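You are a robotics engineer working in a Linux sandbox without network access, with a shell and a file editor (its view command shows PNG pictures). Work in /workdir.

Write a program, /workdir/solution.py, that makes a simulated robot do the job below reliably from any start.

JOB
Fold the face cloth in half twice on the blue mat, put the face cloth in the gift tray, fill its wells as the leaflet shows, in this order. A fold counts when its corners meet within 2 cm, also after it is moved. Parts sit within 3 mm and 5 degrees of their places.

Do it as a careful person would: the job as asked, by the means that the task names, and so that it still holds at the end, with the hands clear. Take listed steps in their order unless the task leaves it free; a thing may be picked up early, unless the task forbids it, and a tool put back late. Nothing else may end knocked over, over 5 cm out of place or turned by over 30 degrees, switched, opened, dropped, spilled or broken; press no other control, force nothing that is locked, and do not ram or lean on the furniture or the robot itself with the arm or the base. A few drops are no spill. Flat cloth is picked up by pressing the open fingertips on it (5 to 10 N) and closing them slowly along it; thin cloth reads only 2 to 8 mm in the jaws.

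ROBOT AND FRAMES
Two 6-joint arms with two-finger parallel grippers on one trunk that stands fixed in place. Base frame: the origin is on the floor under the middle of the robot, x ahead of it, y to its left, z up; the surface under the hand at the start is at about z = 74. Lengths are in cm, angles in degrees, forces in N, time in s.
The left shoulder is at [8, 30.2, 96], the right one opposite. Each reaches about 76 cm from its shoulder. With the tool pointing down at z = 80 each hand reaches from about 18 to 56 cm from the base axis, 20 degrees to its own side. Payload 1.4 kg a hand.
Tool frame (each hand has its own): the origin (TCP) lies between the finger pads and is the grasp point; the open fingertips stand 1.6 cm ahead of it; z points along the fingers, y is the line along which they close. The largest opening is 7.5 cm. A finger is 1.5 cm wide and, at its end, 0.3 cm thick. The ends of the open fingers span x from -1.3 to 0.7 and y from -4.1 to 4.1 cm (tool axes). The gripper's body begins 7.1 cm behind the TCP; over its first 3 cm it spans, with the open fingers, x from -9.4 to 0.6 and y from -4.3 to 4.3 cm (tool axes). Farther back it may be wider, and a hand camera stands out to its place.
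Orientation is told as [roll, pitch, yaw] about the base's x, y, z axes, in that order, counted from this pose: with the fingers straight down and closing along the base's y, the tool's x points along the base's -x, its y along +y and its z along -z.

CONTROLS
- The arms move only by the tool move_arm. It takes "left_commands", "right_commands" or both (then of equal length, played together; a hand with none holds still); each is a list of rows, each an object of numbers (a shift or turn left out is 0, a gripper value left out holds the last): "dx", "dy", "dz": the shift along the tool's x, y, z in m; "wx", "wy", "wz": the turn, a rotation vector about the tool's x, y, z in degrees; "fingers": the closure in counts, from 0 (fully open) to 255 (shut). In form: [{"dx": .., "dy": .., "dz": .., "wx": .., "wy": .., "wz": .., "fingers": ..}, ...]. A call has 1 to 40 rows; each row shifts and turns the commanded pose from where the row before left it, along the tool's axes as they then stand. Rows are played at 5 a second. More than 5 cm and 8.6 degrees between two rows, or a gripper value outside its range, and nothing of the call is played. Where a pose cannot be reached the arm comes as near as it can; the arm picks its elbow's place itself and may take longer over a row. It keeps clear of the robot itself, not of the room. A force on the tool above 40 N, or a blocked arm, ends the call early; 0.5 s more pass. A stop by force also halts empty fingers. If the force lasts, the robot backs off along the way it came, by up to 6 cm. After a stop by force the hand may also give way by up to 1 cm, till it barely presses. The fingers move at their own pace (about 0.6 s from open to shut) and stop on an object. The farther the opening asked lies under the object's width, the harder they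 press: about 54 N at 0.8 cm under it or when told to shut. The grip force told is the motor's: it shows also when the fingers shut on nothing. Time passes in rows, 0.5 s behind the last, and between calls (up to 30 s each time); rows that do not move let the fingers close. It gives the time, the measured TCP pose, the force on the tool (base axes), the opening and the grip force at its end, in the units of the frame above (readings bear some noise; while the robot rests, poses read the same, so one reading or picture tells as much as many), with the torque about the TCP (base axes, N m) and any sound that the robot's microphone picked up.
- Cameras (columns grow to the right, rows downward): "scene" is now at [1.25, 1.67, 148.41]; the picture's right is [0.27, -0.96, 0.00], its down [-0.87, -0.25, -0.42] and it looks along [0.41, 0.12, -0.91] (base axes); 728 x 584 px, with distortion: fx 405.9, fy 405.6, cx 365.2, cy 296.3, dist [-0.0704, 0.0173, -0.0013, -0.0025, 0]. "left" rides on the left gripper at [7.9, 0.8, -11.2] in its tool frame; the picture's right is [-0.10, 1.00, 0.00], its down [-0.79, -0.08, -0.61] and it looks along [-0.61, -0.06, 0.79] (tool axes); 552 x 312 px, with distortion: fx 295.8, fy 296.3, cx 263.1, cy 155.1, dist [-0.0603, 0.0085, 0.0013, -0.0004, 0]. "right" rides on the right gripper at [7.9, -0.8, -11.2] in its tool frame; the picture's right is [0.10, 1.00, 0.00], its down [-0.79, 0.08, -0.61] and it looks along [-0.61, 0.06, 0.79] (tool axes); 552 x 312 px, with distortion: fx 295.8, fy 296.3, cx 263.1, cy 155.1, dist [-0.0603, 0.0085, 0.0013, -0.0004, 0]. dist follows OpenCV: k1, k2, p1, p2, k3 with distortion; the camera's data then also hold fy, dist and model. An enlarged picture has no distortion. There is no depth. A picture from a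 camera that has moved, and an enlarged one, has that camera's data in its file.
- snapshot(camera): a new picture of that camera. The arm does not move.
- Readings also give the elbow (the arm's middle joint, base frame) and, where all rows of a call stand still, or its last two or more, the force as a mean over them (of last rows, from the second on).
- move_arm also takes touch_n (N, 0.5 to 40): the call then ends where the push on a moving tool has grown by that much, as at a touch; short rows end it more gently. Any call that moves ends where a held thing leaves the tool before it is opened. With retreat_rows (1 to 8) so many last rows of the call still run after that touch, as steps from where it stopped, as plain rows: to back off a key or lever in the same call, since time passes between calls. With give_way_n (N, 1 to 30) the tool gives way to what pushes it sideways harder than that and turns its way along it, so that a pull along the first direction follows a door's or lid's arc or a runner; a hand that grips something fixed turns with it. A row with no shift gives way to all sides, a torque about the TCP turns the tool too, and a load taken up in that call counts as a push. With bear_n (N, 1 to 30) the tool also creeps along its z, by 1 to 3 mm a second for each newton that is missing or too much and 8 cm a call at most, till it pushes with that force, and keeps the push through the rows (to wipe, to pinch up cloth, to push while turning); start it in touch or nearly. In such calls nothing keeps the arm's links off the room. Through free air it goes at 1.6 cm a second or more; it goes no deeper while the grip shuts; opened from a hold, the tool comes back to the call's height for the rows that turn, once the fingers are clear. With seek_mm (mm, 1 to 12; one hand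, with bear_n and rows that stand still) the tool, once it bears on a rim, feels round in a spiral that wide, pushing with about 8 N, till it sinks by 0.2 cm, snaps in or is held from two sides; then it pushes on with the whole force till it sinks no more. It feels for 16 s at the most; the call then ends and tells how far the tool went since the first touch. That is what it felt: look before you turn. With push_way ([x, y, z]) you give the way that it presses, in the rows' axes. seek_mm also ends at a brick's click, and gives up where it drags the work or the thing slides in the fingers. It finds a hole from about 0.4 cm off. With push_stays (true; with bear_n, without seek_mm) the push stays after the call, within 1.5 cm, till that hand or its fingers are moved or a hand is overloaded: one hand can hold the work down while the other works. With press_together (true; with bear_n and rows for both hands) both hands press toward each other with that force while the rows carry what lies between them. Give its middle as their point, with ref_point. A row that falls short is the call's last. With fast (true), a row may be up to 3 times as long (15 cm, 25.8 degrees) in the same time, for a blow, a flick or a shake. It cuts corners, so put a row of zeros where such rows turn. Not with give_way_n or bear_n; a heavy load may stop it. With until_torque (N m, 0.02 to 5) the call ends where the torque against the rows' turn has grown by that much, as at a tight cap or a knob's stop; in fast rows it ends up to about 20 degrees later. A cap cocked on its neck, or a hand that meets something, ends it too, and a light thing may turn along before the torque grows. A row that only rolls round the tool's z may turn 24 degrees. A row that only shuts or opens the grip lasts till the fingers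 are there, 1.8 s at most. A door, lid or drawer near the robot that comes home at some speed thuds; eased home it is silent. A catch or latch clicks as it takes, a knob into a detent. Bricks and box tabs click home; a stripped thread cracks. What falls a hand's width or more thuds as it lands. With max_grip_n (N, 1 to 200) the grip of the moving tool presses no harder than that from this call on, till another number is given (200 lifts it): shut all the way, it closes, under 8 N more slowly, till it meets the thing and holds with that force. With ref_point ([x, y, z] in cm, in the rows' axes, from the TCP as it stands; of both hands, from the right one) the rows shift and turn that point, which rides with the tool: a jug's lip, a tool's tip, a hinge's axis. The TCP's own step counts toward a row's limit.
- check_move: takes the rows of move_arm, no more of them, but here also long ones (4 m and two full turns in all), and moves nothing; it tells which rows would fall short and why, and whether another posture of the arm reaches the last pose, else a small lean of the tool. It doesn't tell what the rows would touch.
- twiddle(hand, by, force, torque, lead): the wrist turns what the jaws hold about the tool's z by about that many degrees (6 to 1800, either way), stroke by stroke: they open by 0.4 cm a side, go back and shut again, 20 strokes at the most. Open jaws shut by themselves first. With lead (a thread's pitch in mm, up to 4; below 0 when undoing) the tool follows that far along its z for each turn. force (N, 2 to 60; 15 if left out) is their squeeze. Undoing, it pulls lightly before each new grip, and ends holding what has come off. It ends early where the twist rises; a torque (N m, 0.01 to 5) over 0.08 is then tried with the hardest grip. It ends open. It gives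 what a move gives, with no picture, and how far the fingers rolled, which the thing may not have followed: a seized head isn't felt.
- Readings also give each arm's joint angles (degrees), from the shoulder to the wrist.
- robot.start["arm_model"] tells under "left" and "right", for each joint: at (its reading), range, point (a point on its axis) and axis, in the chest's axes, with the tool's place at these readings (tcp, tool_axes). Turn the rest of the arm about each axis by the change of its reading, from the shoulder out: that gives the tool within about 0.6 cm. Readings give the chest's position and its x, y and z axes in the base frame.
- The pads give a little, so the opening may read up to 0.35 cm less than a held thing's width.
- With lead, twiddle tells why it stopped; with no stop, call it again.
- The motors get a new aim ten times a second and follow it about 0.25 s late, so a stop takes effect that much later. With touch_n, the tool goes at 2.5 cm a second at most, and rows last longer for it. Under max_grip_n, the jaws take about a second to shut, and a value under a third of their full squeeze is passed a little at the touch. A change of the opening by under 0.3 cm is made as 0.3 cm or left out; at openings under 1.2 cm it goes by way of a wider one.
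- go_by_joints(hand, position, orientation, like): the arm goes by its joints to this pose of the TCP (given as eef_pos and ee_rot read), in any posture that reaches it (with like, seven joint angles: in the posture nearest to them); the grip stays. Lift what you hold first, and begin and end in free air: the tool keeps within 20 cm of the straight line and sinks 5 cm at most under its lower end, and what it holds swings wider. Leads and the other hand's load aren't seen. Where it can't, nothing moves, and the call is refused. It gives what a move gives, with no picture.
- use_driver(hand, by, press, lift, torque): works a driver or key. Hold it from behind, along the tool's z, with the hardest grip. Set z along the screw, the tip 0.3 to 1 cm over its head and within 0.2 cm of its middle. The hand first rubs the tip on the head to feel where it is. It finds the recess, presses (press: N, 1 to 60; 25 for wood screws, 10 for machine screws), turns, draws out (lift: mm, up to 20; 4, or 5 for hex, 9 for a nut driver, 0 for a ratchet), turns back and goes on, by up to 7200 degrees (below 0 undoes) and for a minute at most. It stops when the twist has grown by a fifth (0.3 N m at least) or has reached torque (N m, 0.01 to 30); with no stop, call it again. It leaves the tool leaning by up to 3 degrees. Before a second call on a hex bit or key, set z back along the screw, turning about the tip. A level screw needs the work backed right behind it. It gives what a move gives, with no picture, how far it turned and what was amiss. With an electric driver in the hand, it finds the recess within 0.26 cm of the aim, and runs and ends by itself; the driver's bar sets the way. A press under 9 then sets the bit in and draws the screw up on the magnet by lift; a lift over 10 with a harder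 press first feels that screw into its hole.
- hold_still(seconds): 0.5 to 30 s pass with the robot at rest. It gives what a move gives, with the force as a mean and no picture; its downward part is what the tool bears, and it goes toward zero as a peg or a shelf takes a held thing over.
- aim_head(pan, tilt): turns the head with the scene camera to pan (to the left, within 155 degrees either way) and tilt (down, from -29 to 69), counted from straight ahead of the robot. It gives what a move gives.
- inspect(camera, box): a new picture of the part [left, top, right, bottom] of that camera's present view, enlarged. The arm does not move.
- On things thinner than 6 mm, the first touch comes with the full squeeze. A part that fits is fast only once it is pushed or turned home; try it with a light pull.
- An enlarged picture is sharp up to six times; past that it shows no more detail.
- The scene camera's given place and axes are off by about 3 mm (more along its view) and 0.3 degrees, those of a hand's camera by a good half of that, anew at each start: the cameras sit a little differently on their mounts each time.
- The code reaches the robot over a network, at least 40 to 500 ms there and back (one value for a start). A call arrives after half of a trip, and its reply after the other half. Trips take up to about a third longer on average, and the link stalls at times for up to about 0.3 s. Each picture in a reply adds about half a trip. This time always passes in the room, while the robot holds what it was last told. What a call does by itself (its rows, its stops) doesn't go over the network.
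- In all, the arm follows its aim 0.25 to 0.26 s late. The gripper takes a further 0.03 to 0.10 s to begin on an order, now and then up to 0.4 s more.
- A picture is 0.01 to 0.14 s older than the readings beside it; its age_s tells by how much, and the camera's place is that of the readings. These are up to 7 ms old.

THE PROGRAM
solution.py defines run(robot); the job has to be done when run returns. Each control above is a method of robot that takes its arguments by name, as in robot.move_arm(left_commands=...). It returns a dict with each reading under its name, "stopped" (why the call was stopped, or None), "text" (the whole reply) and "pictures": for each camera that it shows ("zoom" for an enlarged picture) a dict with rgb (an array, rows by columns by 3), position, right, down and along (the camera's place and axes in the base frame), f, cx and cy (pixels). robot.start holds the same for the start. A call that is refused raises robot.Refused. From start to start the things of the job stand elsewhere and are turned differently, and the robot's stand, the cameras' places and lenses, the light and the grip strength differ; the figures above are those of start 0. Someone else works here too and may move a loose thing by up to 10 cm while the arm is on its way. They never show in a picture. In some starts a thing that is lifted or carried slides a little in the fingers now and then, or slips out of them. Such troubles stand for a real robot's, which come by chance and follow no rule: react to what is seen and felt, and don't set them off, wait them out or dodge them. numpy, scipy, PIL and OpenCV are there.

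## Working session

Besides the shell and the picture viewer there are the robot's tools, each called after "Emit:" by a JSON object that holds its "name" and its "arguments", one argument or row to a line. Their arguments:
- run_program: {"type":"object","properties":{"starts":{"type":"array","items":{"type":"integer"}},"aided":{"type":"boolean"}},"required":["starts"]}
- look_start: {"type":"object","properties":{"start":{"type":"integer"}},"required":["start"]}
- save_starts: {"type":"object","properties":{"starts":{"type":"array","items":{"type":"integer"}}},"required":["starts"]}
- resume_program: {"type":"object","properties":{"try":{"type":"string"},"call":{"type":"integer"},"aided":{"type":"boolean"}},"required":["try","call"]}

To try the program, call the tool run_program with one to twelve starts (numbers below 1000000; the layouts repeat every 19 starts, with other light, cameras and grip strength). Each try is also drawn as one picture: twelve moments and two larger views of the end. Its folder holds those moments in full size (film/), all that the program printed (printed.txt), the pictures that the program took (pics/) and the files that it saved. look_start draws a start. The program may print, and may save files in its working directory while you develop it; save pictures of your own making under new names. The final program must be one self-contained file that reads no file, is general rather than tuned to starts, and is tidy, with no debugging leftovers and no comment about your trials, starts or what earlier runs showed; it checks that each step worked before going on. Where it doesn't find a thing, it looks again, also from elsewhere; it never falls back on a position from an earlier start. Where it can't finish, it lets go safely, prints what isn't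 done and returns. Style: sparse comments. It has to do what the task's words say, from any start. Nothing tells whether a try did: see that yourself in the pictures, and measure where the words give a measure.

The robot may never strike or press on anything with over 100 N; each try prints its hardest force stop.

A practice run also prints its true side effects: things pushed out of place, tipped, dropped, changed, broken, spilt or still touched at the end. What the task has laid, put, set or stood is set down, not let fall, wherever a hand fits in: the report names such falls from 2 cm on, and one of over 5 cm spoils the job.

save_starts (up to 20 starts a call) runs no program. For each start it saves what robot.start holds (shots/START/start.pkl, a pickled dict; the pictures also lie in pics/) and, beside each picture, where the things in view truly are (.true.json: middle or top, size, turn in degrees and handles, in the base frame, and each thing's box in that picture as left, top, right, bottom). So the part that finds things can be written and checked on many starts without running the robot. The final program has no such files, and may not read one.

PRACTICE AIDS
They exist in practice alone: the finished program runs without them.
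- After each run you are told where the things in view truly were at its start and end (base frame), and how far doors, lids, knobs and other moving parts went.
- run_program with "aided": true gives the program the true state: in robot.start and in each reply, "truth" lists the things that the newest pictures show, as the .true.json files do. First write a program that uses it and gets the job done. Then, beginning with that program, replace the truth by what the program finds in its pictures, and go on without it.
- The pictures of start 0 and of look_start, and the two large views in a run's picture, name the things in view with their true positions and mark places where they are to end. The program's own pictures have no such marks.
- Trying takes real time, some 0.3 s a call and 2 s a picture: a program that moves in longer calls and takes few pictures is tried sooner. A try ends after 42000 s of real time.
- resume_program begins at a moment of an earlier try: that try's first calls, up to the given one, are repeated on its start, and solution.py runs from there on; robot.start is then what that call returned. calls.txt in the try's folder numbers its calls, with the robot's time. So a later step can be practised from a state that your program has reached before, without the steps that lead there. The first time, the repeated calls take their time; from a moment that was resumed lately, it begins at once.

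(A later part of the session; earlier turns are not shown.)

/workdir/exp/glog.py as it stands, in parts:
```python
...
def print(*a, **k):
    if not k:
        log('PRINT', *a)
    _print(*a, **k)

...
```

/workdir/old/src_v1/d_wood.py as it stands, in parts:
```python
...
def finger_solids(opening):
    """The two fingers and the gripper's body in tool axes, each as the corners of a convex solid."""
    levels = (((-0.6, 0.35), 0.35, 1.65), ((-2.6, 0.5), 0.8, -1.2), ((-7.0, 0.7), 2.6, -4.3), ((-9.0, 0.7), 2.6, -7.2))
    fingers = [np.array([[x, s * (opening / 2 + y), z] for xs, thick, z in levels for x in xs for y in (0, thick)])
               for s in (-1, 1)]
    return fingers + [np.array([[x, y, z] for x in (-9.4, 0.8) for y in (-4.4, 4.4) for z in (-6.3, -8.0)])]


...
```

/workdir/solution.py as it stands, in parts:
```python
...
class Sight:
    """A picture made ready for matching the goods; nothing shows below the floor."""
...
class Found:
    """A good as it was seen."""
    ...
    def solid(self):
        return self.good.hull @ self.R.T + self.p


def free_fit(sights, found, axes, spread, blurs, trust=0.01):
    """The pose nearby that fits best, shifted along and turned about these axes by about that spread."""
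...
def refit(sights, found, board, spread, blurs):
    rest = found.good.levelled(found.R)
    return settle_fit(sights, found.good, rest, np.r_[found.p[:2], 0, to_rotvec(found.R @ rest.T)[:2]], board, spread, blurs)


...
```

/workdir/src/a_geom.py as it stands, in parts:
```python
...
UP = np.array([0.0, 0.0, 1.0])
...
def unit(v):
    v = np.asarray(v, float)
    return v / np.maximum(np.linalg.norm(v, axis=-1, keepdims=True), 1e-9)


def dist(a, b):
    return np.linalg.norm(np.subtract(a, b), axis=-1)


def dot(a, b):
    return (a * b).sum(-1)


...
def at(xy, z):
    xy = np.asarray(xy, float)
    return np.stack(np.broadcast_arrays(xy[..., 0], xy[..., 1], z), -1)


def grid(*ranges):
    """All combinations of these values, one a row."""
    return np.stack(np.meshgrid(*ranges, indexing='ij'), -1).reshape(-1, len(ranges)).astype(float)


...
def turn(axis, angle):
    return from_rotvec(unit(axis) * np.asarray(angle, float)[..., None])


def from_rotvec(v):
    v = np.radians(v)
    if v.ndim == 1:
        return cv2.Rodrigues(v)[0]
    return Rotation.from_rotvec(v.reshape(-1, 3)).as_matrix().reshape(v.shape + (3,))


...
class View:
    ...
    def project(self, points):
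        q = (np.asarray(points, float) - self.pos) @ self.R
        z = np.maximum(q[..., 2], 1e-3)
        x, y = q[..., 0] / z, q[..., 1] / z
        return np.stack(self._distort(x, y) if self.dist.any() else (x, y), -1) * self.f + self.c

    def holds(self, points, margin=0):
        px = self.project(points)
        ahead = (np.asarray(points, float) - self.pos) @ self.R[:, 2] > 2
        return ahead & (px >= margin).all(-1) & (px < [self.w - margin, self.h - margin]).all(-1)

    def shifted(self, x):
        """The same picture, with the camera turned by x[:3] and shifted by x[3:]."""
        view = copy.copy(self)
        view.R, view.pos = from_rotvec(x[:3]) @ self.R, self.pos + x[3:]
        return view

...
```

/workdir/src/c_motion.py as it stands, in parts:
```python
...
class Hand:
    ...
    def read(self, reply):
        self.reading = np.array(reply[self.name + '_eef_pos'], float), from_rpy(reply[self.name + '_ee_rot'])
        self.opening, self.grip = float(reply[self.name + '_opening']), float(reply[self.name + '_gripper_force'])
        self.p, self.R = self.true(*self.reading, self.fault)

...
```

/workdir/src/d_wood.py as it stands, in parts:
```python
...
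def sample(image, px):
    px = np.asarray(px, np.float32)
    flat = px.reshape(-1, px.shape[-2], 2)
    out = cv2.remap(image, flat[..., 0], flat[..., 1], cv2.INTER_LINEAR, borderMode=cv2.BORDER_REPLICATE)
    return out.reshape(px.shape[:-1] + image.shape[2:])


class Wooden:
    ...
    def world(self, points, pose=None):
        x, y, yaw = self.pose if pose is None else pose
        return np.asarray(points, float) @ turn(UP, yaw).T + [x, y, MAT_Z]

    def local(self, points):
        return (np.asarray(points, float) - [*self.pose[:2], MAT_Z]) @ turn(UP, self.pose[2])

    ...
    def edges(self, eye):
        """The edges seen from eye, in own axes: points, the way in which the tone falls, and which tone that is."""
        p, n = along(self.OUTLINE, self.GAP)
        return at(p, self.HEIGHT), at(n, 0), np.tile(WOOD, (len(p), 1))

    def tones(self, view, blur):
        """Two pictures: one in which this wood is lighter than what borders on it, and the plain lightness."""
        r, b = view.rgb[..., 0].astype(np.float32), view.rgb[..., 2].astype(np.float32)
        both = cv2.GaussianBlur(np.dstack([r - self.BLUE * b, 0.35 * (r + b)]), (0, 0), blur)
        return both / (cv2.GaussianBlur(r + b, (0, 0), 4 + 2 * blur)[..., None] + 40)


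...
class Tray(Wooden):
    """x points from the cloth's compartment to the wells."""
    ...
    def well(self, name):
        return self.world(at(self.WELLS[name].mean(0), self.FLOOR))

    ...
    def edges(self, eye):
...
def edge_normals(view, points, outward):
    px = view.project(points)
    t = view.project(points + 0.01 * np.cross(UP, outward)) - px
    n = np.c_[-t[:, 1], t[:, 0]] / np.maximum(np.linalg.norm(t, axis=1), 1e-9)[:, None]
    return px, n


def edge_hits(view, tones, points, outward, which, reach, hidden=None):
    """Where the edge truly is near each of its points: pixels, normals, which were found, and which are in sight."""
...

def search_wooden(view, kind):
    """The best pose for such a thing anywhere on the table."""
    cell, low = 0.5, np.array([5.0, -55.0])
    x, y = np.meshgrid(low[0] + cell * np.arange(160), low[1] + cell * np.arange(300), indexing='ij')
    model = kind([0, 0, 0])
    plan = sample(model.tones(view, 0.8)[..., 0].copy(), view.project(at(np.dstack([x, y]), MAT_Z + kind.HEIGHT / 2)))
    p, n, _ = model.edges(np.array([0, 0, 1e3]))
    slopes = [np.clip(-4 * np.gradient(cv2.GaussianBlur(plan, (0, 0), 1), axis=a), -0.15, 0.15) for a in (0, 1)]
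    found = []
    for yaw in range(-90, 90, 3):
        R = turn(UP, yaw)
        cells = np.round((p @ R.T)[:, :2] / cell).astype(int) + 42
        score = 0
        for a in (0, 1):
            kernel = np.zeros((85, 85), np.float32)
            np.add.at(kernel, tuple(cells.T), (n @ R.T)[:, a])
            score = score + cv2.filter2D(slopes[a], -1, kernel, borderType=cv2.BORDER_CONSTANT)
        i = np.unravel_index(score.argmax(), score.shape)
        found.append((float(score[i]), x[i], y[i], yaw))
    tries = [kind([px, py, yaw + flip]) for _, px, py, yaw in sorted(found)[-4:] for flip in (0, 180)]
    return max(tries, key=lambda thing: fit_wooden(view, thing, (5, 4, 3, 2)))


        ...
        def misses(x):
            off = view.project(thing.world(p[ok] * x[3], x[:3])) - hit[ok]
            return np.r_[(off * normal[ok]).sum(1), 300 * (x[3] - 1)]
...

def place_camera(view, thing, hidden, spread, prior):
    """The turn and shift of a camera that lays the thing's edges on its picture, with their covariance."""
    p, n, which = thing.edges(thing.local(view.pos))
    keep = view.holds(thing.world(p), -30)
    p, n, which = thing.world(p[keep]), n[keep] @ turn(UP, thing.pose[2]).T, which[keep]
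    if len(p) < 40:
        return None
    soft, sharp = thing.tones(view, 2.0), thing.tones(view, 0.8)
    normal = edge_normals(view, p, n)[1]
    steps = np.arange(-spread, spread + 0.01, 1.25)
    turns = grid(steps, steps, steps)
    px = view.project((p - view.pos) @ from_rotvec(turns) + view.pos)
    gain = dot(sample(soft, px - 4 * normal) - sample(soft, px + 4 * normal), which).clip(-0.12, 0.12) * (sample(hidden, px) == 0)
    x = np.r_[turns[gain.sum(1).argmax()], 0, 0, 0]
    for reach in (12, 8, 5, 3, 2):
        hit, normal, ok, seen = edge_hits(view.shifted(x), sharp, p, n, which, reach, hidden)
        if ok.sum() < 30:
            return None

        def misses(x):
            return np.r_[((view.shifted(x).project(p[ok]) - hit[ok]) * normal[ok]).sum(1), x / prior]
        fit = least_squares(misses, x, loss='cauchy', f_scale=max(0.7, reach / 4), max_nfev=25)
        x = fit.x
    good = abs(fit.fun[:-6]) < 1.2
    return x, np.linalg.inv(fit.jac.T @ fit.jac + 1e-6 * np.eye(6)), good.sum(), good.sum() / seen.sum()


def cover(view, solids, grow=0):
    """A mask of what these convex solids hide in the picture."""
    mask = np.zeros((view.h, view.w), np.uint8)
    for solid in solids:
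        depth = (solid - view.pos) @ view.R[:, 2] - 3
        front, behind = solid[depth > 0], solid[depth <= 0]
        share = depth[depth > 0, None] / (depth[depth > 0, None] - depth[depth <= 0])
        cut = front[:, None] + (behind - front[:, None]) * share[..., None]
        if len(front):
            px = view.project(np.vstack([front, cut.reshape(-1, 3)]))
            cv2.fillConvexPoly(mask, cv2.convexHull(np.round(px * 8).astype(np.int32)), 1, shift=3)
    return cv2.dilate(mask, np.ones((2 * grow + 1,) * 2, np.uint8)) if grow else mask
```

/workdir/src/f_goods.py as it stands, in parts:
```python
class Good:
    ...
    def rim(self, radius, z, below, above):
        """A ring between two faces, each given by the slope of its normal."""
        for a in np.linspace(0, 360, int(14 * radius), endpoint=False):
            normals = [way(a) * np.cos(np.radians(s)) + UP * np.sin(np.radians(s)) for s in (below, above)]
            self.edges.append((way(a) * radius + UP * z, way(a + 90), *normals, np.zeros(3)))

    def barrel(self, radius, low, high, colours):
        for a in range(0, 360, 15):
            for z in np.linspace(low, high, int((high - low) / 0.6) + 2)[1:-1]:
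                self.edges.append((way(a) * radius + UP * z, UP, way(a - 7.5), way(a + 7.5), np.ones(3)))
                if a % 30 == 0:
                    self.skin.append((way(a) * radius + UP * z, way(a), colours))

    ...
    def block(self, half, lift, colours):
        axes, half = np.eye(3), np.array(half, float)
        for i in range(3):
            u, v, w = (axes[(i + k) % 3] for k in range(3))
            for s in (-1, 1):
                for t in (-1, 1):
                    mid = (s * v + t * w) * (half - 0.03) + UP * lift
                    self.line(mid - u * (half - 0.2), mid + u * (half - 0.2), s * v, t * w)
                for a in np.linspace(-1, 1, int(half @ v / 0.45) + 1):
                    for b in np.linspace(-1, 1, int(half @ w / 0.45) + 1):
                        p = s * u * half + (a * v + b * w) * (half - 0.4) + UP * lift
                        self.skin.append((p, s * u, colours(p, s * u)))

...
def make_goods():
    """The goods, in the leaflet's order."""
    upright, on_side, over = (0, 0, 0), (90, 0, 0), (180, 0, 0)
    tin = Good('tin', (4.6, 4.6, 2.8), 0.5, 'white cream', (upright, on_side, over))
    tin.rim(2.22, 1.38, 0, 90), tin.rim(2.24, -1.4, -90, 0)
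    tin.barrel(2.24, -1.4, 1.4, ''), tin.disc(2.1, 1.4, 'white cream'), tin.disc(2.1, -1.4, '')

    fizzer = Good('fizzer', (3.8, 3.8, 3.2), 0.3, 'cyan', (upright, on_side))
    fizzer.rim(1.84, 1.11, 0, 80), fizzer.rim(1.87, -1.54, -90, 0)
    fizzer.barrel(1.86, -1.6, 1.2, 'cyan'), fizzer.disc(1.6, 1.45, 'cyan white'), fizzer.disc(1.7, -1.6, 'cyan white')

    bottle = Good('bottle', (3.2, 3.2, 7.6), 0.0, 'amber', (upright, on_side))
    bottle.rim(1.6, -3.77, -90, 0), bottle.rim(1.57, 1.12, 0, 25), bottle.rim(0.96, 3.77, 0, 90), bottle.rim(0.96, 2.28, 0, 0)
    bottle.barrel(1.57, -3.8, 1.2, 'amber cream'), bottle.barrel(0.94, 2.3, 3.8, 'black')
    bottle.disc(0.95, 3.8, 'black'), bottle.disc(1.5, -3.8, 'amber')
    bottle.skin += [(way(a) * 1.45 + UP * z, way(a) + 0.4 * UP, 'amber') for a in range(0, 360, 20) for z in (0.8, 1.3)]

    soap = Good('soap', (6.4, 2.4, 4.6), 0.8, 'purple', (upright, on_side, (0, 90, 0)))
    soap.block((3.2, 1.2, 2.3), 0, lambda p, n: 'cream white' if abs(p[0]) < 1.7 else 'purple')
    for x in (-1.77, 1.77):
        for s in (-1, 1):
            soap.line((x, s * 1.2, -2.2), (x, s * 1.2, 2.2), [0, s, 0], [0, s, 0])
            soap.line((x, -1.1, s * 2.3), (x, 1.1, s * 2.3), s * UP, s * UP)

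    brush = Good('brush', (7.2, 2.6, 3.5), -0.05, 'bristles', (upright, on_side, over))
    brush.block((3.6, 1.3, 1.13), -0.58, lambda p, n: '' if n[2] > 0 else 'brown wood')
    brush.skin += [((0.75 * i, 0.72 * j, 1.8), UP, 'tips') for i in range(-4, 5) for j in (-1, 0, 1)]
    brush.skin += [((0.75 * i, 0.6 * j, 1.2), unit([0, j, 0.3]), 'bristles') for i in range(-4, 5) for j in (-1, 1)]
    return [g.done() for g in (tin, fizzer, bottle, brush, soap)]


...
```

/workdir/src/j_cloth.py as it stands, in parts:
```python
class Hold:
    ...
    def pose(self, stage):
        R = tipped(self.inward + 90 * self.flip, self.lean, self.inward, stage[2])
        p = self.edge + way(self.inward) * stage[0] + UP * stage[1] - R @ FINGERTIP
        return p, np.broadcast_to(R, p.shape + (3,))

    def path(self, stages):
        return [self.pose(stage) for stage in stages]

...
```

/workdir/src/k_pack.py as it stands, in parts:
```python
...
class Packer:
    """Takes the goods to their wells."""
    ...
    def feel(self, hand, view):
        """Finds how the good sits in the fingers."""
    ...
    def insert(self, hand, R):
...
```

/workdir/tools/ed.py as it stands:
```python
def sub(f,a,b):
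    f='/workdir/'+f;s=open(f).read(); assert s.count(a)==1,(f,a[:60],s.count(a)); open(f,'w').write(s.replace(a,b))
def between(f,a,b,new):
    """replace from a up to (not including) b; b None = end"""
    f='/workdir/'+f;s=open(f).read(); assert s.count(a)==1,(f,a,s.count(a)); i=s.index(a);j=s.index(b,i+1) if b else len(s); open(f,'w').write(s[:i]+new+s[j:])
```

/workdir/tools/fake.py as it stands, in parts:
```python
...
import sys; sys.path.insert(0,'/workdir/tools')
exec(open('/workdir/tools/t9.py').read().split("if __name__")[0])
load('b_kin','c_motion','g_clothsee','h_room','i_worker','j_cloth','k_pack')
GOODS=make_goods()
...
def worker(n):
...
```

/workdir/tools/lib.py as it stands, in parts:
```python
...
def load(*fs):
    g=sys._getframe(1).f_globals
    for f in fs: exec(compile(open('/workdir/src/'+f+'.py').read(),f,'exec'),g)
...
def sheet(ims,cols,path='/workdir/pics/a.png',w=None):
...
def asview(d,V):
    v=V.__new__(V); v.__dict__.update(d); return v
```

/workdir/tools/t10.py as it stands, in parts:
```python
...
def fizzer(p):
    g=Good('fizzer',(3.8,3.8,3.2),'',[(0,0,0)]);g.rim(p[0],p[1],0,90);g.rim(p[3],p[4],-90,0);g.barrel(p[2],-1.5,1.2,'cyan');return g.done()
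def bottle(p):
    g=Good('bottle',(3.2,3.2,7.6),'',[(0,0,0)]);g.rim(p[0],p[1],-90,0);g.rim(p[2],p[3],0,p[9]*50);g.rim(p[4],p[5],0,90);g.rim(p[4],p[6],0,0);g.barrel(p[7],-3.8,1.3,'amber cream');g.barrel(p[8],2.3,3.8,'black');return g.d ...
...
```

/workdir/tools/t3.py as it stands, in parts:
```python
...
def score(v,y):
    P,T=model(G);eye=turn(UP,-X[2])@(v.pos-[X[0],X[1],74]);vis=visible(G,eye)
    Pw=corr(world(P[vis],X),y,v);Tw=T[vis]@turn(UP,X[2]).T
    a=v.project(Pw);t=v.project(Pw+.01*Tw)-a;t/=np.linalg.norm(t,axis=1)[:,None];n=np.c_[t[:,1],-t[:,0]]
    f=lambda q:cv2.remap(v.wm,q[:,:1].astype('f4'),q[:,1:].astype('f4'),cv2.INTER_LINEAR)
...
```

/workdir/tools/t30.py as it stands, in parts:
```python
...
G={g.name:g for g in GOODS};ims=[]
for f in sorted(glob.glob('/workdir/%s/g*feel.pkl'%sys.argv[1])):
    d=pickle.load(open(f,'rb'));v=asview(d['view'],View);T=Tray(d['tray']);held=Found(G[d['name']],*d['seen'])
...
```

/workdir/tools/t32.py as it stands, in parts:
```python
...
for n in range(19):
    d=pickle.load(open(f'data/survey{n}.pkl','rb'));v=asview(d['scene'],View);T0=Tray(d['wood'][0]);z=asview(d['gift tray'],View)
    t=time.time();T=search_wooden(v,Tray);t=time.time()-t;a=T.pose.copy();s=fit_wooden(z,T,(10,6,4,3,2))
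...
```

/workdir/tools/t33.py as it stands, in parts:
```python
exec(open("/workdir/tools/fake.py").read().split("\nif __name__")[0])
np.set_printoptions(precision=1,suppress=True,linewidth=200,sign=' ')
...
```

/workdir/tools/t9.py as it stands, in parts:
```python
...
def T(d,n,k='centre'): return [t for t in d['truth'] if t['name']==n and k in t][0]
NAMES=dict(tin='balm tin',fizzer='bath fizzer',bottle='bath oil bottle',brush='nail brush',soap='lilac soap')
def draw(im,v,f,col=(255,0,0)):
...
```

```bash
cd /workdir
python3 - <<'Q'
import sys; sys.path.insert(0,'tools')
from ed import *
f='src/d_wood.py'
between(f,"def place_camera","def cover",'''def place_camera(view, thing, hidden, prior):
    """The turn and shift, of about that size, that lay a camera's picture on the thing's edges, with their covariance."""
    p, n, which = thing.edges(thing.local(view.pos))
    keep = view.holds(thing.world(p), -30)
    p, n, which = thing.world(p[keep]), n[keep] @ turn(UP, thing.pose[2]).T, which[keep]
    if len(p) < 30:
        return None
    rough, prior = prior[0] > 1, np.repeat(prior, 3)
    steps = np.linspace(-1.3, 1.3, 13) if rough else np.linspace(-2, 2, 9)
    tries = np.roll(np.pad(grid(steps, steps, steps), ((0, 0), (0, 3))), 0 if rough else 3, 1) * prior
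    px = view.project((p - view.pos - tries[:, None, 3:]) @ from_rotvec(tries[:, :3]) + view.pos)
    soft, sharp, normal = thing.tones(view, 2.0), thing.tones(view, 0.8), edge_normals(view, p, n)[1]
    gain = dot(sample(soft, px - 4 * normal) - sample(soft, px + 4 * normal), which).clip(-0.12, 0.12)
    x = tries[(gain * (sample(hidden, px) == 0)).sum(1).argmax()]
    for reach in (12, 8) * rough + (6, 4, 3, 2):
        hit, normal, ok, seen = edge_hits(view.shifted(x), sharp, p, n, which, reach, hidden)
        x, covariance, off = robust_fit(lambda x: dot(view.shifted(x).project(p[ok]) - hit[ok], normal[ok]), x, prior, reach / 4)
    agree = (abs(off) < 1.2).sum()
    return (x, covariance) if agree > max(0.55 * seen.sum(), 60 if rough else 25) else None


''')
sub(f,"def search_wooden",'''def robust_fit(misses, x, prior, tolerance):
    """The x, of about the prior's size, with the least misses, outliers aside; its covariance; the misses left."""
    off = misses(x)
    slopes = np.stack([misses(x + step) - off for step in 0.01 * np.eye(len(x))]) / 0.01
    for _ in range(8):
        weighted = slopes / (1 + (off / max(tolerance, 0.7)) ** 2)
        covariance = np.linalg.inv(weighted @ slopes.T + np.diag(prior ** -2.0))
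        x = x - covariance @ (weighted @ off + x / prior ** 2)
        off = misses(x)
    return x, covariance, off


def search_wooden''')
Q
cat > tools/t35.py <<'Q'
exec(open("/workdir/tools/fake.py").read().split("\nif __name__")[0])
np.set_printoptions(precision=1,suppress=True,linewidth=200,sign=' ')
G={g.name:g for g in GOODS};ims=[];FINE=Packer.FINE;last=None
for f in sum([sorted(glob.glob('/workdir/%s/g*feel.pkl'%r)) for r in sys.argv[1:]],[]):
    d=pickle.load(open(f,'rb'));v=asview(d['view'],View);T=Tray(d['tray']);g=G[d['name']];held=Found(g,*d['before'])
    if dist(held.p,T.well(d['name']))>10: last=None;continue
    k=int(f[-12:-9]);fresh=os.path.exists(f.replace('%03d_feel'%k,'%03d_pick'%(k-1)))
    if fresh: last=d['R'].T@(held.p-d['p']),d['R'].T@held.R
    if last is None: continue
    held=Found(g,d['p']+d['R']@last[0],d['R']@last[1])
    fing=[s@d['R'].T+d['p'] for s in finger_solids(d['o'])]
    oth=[Found(o,T.well(o.name)+UP*o.size[2]/2,turn(UP,T.pose[2]+90)).solid() for o in GOODS[:GOODS.index(g)]]
    hid=cover(v,fing+oth+[held.solid(),T.world(grid((-14.7,1.7),(-8.2,8.2),(.5,4.)))],5)
    o=place_camera(v,T,hid,(.6,.4))
    if o is None: print(f[-14:],'none');continue
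    u=v.shifted(o[0]);S=Sight(v,d['mat'],held.p,cover(v,fing,5))
    tr=d['truth']['gift tray'];t=d['truth'][NAMES[g.name]];true=(np.array(t['centre'])-tr['centre'])@turn(UP,tr['yaw']+90)+[0,0,1.4]
    look=unit(at(v.R[:,2],0))@turn(UP,T.pose[2]);M=np.array([look,np.cross(UP,look),UP])
    def err(F): return 10*M@(T.local(u.pos+u.R@v.R.T@(F.p-v.pos))-true)
    a=free_fit([S],held,d['R'],np.array([.25,.1,.2,.01,.01,.01]),FINE);b=free_fit([S],held,d['R'],np.array([.25,.1,.12,.5,3,.7]),FINE)
    print(f[-14:-9],'%-6s'%g.name,d['view']['rgb'].shape[0] and 'dn%2.0f'%np.degrees(np.arcsin(-unit(held.p-v.pos)[2])),o[0],'prior',err(held),'%.2f'%S.score(g,held.p[None],held.R[None],.05)[0],'shift',err(a),'%.2f'%a.score,'free',err(b),'%.2f'%b.score)
    im=v.rgb.copy();draw(im,v,a);draw(im,v,held,(0,255,0));c=v.project(held.p).astype(int);ims.append(im[max(0,c[1]-90):c[1]+90,c[0]-100:c[0]+100])
sheet([ims[i] for i in (0,1,3,5,7,9,11,13,-1)],3,w=500)
Q
python3 tools/t35.py data/r022 data/r023
```

```text
/g004 tin    dn28 [-0.4 -0.2 -0.4 -0.   0.3 -0.2] prior [ 2.  -1.5  1.5] 0.82 shift [ 4.5 -0.7 -0.6] 0.95 free [ 2.1 -1.1  0.8] 0.98
/g008 tin    dn47 [-0.1  0.4  0.1  0.  -0.  -0. ] prior [ 1.6 -1.6 -2.5] 0.89 shift [ 3.5 -1.7 -4.1] 0.96 free [ 3.1 -1.7 -3.1] 0.98
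/g012 tin    dn48 [-0.2  0.1  0.1 -0.   0.  -0. ] prior [ 2.  -1.1 -2.4] 0.96 shift [ 2.9 -0.9 -2.8] 1.00 free [ 2.7 -1.1 -2.2] 1.01
/g004 tin    dn28 [-0.2 -0.1 -0.3 -0.   0.2 -0.1] prior [ 1.7 -1.2  0. ] 0.82 shift [ 4.6 -0.2 -1.1] 0.96 free [ 3.2 -0.2 -0.1] 0.99
/g006 tin    dn25 [-0.  -0.1 -0.2  0.1  0.3 -0.2] prior [ 0.8 -1.4 -0.2] 0.89 shift [ 6.6 -1.  -2.2] 0.98 free [ 3.4 -0.8 -0.6] 1.01
/g010 fizzer dn17 [-0.  -0.1 -0.3  0.1  0.4 -0.1] prior [ 3.7 -1.5 -0.9] 0.93 shift [ 1.4 -1.   0.2] 0.98 free [ 2.1 -1.  -0.2] 0.98
/g012 fizzer dn16 [ 0.  -0.1 -0.2  0.2  0.5 -0.2] prior [ 3.3 -0.6 -1.5] 0.59 shift [ 1.8 -0.2  0.2] 0.70 free [ 2.2 -0.1 -0.1] 0.71
/g016 bottle dn37 [-0.3 -0.2  0.1  0.   0.1 -0.2] prior [ 0.6  0.3 -0.1] 1.06 shift [ 1.4  0.8 -0.7] 1.08 free [ 3.6  0.3 -2.6] 1.10
/g018 bottle dn34 [-0.2 -0.1  0.1  0.   0.1 -0.2] prior [ 0.5 -0.7 -0.1] 1.04 shift [ 1.8 -0.5 -0.7] 1.06 free [ 3.8 -0.8 -2.5] 1.09
/g025 brush  dn57 [ 0.6  0.6  0.1  0.4 -0.2 -0.3] prior [ 0.3 -2.1 -7. ] 0.86 shift [ 0.9 -2.6 -0.6] 1.19 free [ 3.9 -2.4 -8.2] 1.22
/g027 brush  dn51 [ 0.3  0.6  0.4  0.4 -0.2 -0.2] prior [ 0.2 -1.6 -6.4] 1.03 shift [ 2.5 -1.3 -3. ] 1.14 free [ 0.  -1.8 -5. ] 1.17
/g031 soap   dn40 [-0.5 -0.2 -0.   0.  -0.1 -0.3] prior [-0.2 -1.9 -3.9] 0.54 shift [ 0.2 -1.1 -0.3] 1.04 free [ 1.1 -1.3 -0.9] 1.03
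/g033 soap   dn39 [-0.4 -0.1  0.2  0.1  0.2 -0.1] prior [-2.  -0.1 -2.7] 0.47 shift [-0.8  0.4  0.7] 0.97 free [-0.3  0.4  0.3] 0.97
/g034 soap   dn39 [-0.4 -0.3  0.1 -0.1  0.1 -0. ] prior [-1.7  0.1 -2.8] 0.59 shift [-0.6  0.6  0.6] 1.04 free [ 0.   0.5  0.2] 1.04
/g036 soap   dn39 [-0.4 -0.1  0.3  0.1  0.2 -0.1] prior [-1.6 -0.1 -2.4] 0.62 shift [-0.4  0.3  0.7] 0.93 free [ 0.   0.3  0.4] 0.92
/g040 soap   dn48 [ 0.3  0.6  0.   0.3 -0.2 -0.5] prior [ 4.6 -1.2 -5.3] 1.25 shift [ 2.8 -1.2 -3.7] 1.28 free [ 3.4 -0.6 -4. ] 1.30
/g041 soap   dn49 [ 0.3  0.6  0.   0.3 -0.2 -0.4] prior [ 2.9 -1.7 -4.8] 1.27 shift [ 1.9 -1.6 -3.8] 1.28 free [ 2.3 -1.  -3.9] 1.30
/g042 soap   dn49 [ 0.   0.   0.1  0.1  0.1 -0.4] prior [ 6.1 -0.7 -5.3] 1.25 shift [ 4.7 -0.8 -3.7] 1.27 free [ 5.3 -0.2 -4.4] 1.30
/g046 soap   dn49 [ 0.   0.2  0.   0.2  0.1 -0.5] prior [ 5.4 -1.  -6.6] 1.19 shift [ 4.7 -1.  -4.2] 1.28 free [ 5.4 -0.3 -4.9] 1.30
/g047 soap   dn49 [ 0.3  0.5  0.   0.3 -0.1 -0.3] prior [ 2.9 -1.2 -5.5] 1.23 shift [ 2.6 -1.5 -4.2] 1.28 free [ 2.8 -0.7 -4.1] 1.30
/g048 soap   dn49 [ 0.3  0.5  0.1  0.3 -0.2 -0.3] prior [ 2.8 -1.5 -5.9] 1.19 shift [ 2.5 -1.3 -4.2] 1.29 free [ 2.7 -0.9 -3.9] 1.30
/g052 soap   dn49 [-0.1  0.1 -0.   0.2  0.2 -0.4] prior [ 6.2 -1.4 -5.2] 1.28 shift [ 5.1 -1.2 -3.8] 1.30 free [ 5.8 -1.1 -4.6] 1.31
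/g053 soap   dn49 [ 0.1  0.1 -0.   0.1  0.1 -0.4] prior [ 4.7 -1.3 -4.7] 1.28 shift [ 4. -1. -4.] 1.29 free [ 4.3 -0.7 -4. ] 1.31
/g054 soap   dn49 [ 0.1  0.   0.1  0.1  0.2 -0.4] prior [ 6.1 -1.4 -5.2] 1.28 shift [ 5.3 -1.  -4.5] 1.30 free [ 5.6 -0.7 -4.7] 1.31
```

View /workdir/pics/a.png

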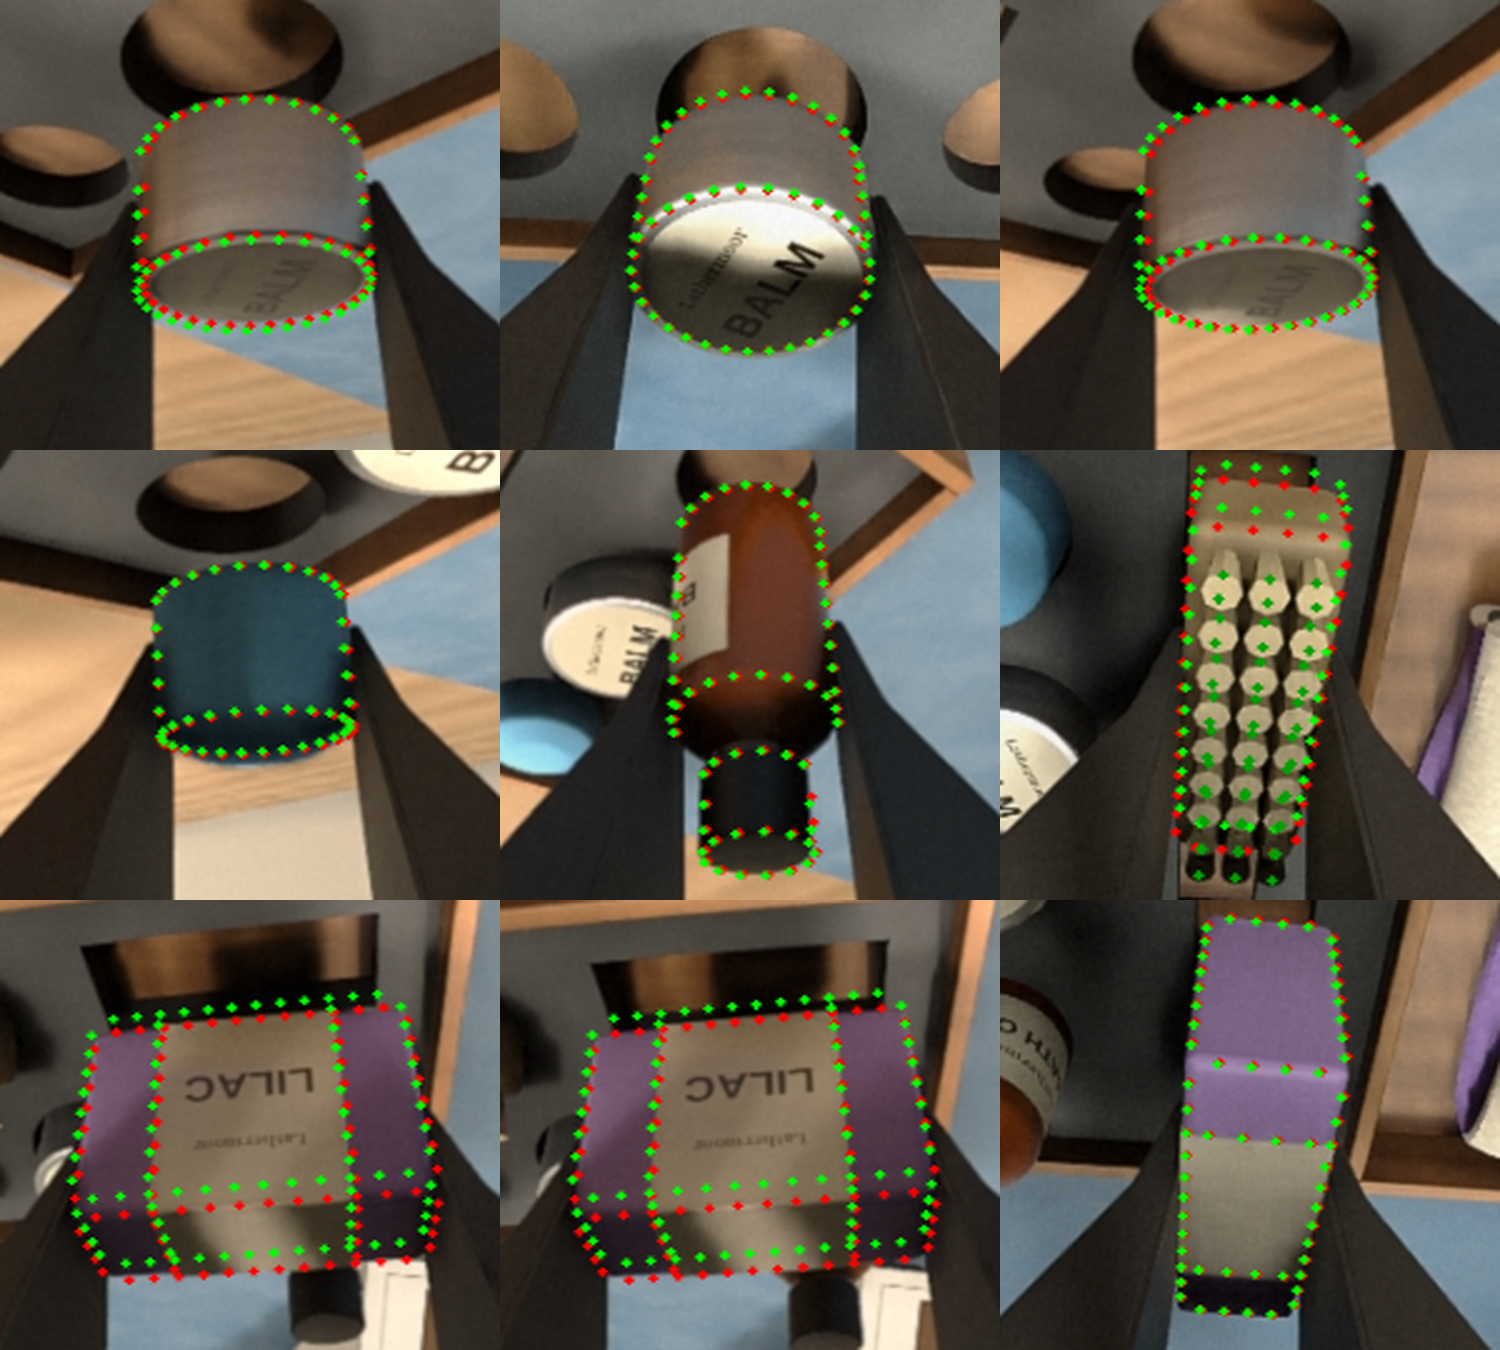

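```bash
cd /workdir; cat > tools/t36.py <<'Q'
exec(open("/workdir/tools/fake.py").read().split("\nif __name__")[0])
ims=[]
for n,name in ((1,'soap'),(3,'soap'),(1,'brush'),(3,'brush'),(1,'tin'),(1,'fizzer')):
    w=worker(n);f=w.found[name];z=asview(w.d[NAMES[name]],View);S=Sight(z,w.mat,f.p,sharpest=50)
    f=refit([S],f,w.board,(.1,.1,2,3,3),(.1,.08,.06,.04,.03,.03));im=z.rgb.copy();draw(im,z,f);c=z.project(f.p).astype(int)
    q=z.project(f.solid());lo=np.maximum(q.min(0)-15,0).astype(int);hi=(q.max(0)+15).astype(int);ims.append(im[lo[1]:hi[1],lo[0]:hi[0]])
sheet(ims,3,w=480)
Q
python3 tools/t36.py
```

```text
(no output)
```

View /workdir/pics/a.png

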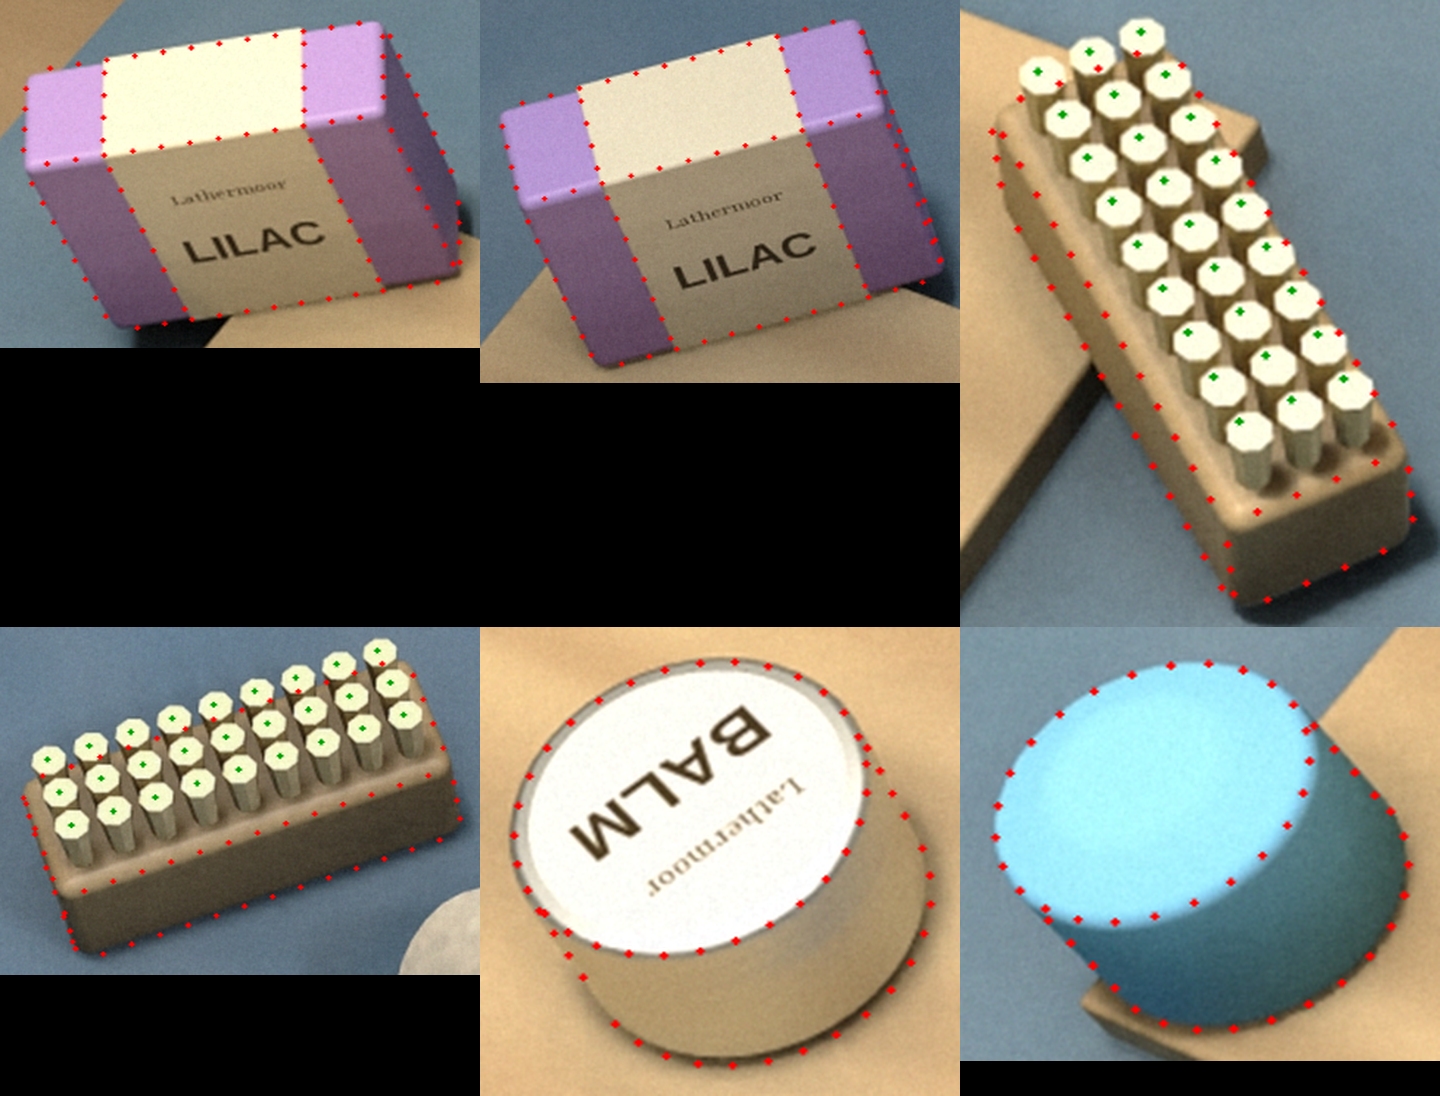

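```bash
cd /workdir; python3 - <<'Q'
import sys; sys.path.insert(0,'tools')
from ed import *
f='src/f_goods.py'
sub(f,"(half - 0.03) + UP * lift","half + UP * lift")
sub(f,"tin.rim(2.22, 1.38, 0, 90), tin.rim(2.24, -1.4, -90, 0)\n    tin.barrel(2.24,","tin.rim(2.21, 1.37, 0, 90), tin.rim(2.18, -1.37, -90, 0)\n    tin.barrel(2.21,")
sub(f,"fizzer.rim(1.84, 1.11, 0, 80), fizzer.rim(1.87, -1.54, -90, 0)\n    fizzer.barrel(1.86,","fizzer.rim(1.83, 1.11, 0, 80), fizzer.rim(1.84, -1.54, -90, 0)\n    fizzer.barrel(1.85,")
sub(f,"bottle.rim(1.6, -3.77, -90, 0), bottle.rim(1.57, 1.12","bottle.rim(1.56, -3.75, -90, 0), bottle.rim(1.56, 1.12")
sub(f,"soap.block((3.2, 1.2, 2.3), 0,","soap.block((3.11, 1.13, 2.2), 0,")
sub(f,"brush.block((3.6, 1.3, 1.13), -0.58,","brush.block((3.5, 1.25, 1.06), -0.58,")
sub(f,"brush.skin += [((0.75 * i, 0.72 * j, 1.8), UP","brush.skin += [((0.745 * i, 0.72 * j, 1.75), UP")
Q
python3 tools/t35.py data/r022 data/r023 | cut -c1-170
```

```text
/g004 tin    dn28 [-0.4 -0.2 -0.3 -0.   0.3 -0.2] prior [ 2.  -1.5  1.5] 0.78 shift [ 1.6 -1.   0.3] 0.94 free [ 0.6 -1.   1.4] 0.96
/g008 tin    dn47 [-0.1  0.4  0.1  0.  -0.  -0. ] prior [ 1.6 -1.6 -2.5] 0.97 shift [ 2.4 -1.2 -3.3] 0.98 free [ 2.1 -1.3 -3. ] 1.00
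/g012 tin    dn48 [-0.2  0.1  0.1 -0.   0.  -0. ] prior [ 1.9 -1.1 -2.4] 0.97 shift [ 2.3 -0.8 -3.5] 0.98 free [ 2.2 -1.  -3.2] 1.00
/g004 tin    dn28 [-0.2 -0.1 -0.3 -0.   0.2 -0.1] prior [ 1.7 -1.2  0. ] 0.89 shift [ 2.4 -0.3 -0.1] 0.95 free [ 1.3 -0.2  0.7] 0.98
/g006 tin    dn25 [-0.  -0.1 -0.2  0.1  0.3 -0.2] prior [ 0.8 -1.4 -0.2] 0.88 shift [ 4.1 -1.3 -1.2] 0.99 free [ 2.1 -1.2 -0.1] 1.02
/g010 fizzer dn17 [ 0.  -0.1 -0.2  0.1  0.3 -0.1] prior [ 3.8 -1.5 -1. ] 0.91 shift [ 1.5 -0.9 -0.1] 0.97 free [ 2.2 -0.9 -0.5] 0.96
/g012 fizzer dn16 [ 0.  -0.1 -0.2  0.2  0.5 -0.2] prior [ 3.3 -0.6 -1.5] 0.59 shift [-0.2 -0.1  1. ] 0.70 free [ 0.1 -0.4  0.8] 0.72
/g016 bottle dn37 [-0.3 -0.1  0.   0.   0.1 -0.1] prior [ 0.5  0.3  0. ] 1.08 shift [ 0.5  1.  -0.1] 1.10 free [ 1.   0.9 -0.6] 1.11
/g018 bottle dn34 [-0.3 -0.2  0.1  0.   0.1 -0.2] prior [ 0.6 -0.7 -0.3] 1.01 shift [ 1.9 -0.6 -0.9] 1.02 free [ 3.3 -0.7 -2.6] 1.06
/g025 brush  dn57 [ 0.6  0.6  0.1  0.4 -0.2 -0.3] prior [ 0.3 -2.1 -7. ] 0.84 shift [ 2.4 -2.1 -7.7] 1.18 free [ 2.3 -2.3 -6.8] 1.23
/g027 brush  dn51 [ 0.3  0.6  0.4  0.4 -0.2 -0.2] prior [ 0.2 -1.6 -6.4] 1.01 shift [ 0.4 -1.2 -0.5] 1.13 free [-1.1 -1.8 -3.9] 1.13
/g031 soap   dn40 [-0.5 -0.  -0.1 -0.1  0.1 -0. ] prior [-1.5  0.4 -2.1] 0.62 shift [-3.5  0.8  3.6] 0.99 free [-3.   0.8  3.1] 0.98
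/g033 soap   dn39 [-0.4 -0.   0.2  0.1  0.2 -0.1] prior [-2.  -0.1 -2.7] 0.49 shift [-3.5  0.1  2.7] 0.94 free [-3.3  0.1  2.6] 0.93
/g034 soap   dn39 [-0.4 -0.3  0.1 -0.1  0.1 -0. ] prior [-1.8  0.  -2.8] 0.63 shift [-3.6  0.4  2.9] 1.02 free [-3.3  0.5  2.6] 1.01
/g036 soap   dn39 [-0.4 -0.1  0.3  0.1  0.2 -0.1] prior [-1.6 -0.2 -2.4] 0.61 shift [-2.7  0.3  2.7] 0.89 free [-2.4  0.3  2.3] 0.89
/g040 soap   dn48 [ 0.4  0.5 -0.1  0.2 -0.2 -0.6] prior [ 4.7 -1.  -5.6] 1.18 shift [ 1.6 -1.3 -2.9] 1.27 free [ 1.5 -0.3 -2.3] 1.27
/g041 soap   dn49 [ 0.3  0.5  0.   0.3 -0.2 -0.4] prior [ 3.2 -1.6 -4.8] 1.21 shift [ 0.7 -1.7 -2.3] 1.27 free [ 0.8 -0.7 -1.9] 1.27
/g042 soap   dn49 [ 0.   0.   0.1  0.1  0.1 -0.4] prior [ 6.1 -0.7 -5.3] 1.20 shift [ 3.2 -0.9 -2.4] 1.27 free [ 3.5  0.1 -2.4] 1.27
/g046 soap   dn49 [ 0.   0.2 -0.   0.2  0.1 -0.5] prior [ 5.3 -1.  -6.6] 1.15 shift [ 2.9 -1.1 -2.5] 1.26 free [ 3.6 -0.1 -3. ] 1.26
/g047 soap   dn49 [ 0.3  0.6  0.   0.3 -0.1 -0.4] prior [ 2.9 -1.2 -5.7] 1.20 shift [ 0.9 -1.5 -2.5] 1.27 free [ 1.3 -1.4 -2.9] 1.26
/g048 soap   dn49 [ 0.2  0.6  0.   0.3 -0.2 -0.3] prior [ 2.9 -1.5 -6. ] 1.15 shift [ 0.9 -1.4 -2.7] 1.27 free [ 1.3 -0.9 -2.9] 1.27
/g052 soap   dn49 [ 0.2  0.3 -0.   0.2 -0.1 -0.5] prior [ 4.5 -1.5 -4.9] 1.21 shift [ 1.9 -1.4 -2.2] 1.27 free [ 2.3 -0.5 -2.4] 1.27
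/g053 soap   dn49 [ 0.   0.   0.   0.1  0.2 -0.4] prior [ 5.1 -1.3 -4.8] 1.21 shift [ 2.5 -1.  -2. ] 1.28 free [ 3.  -0.3 -2.2] 1.28
/g054 soap   dn49 [ 0.1  0.1  0.1  0.1  0.1 -0.4] prior [ 5.8 -1.4 -5.2] 1.20 shift [ 3.3 -1.2 -2.8] 1.27 free [ 3.5 -0.5 -2.5] 1.28
```

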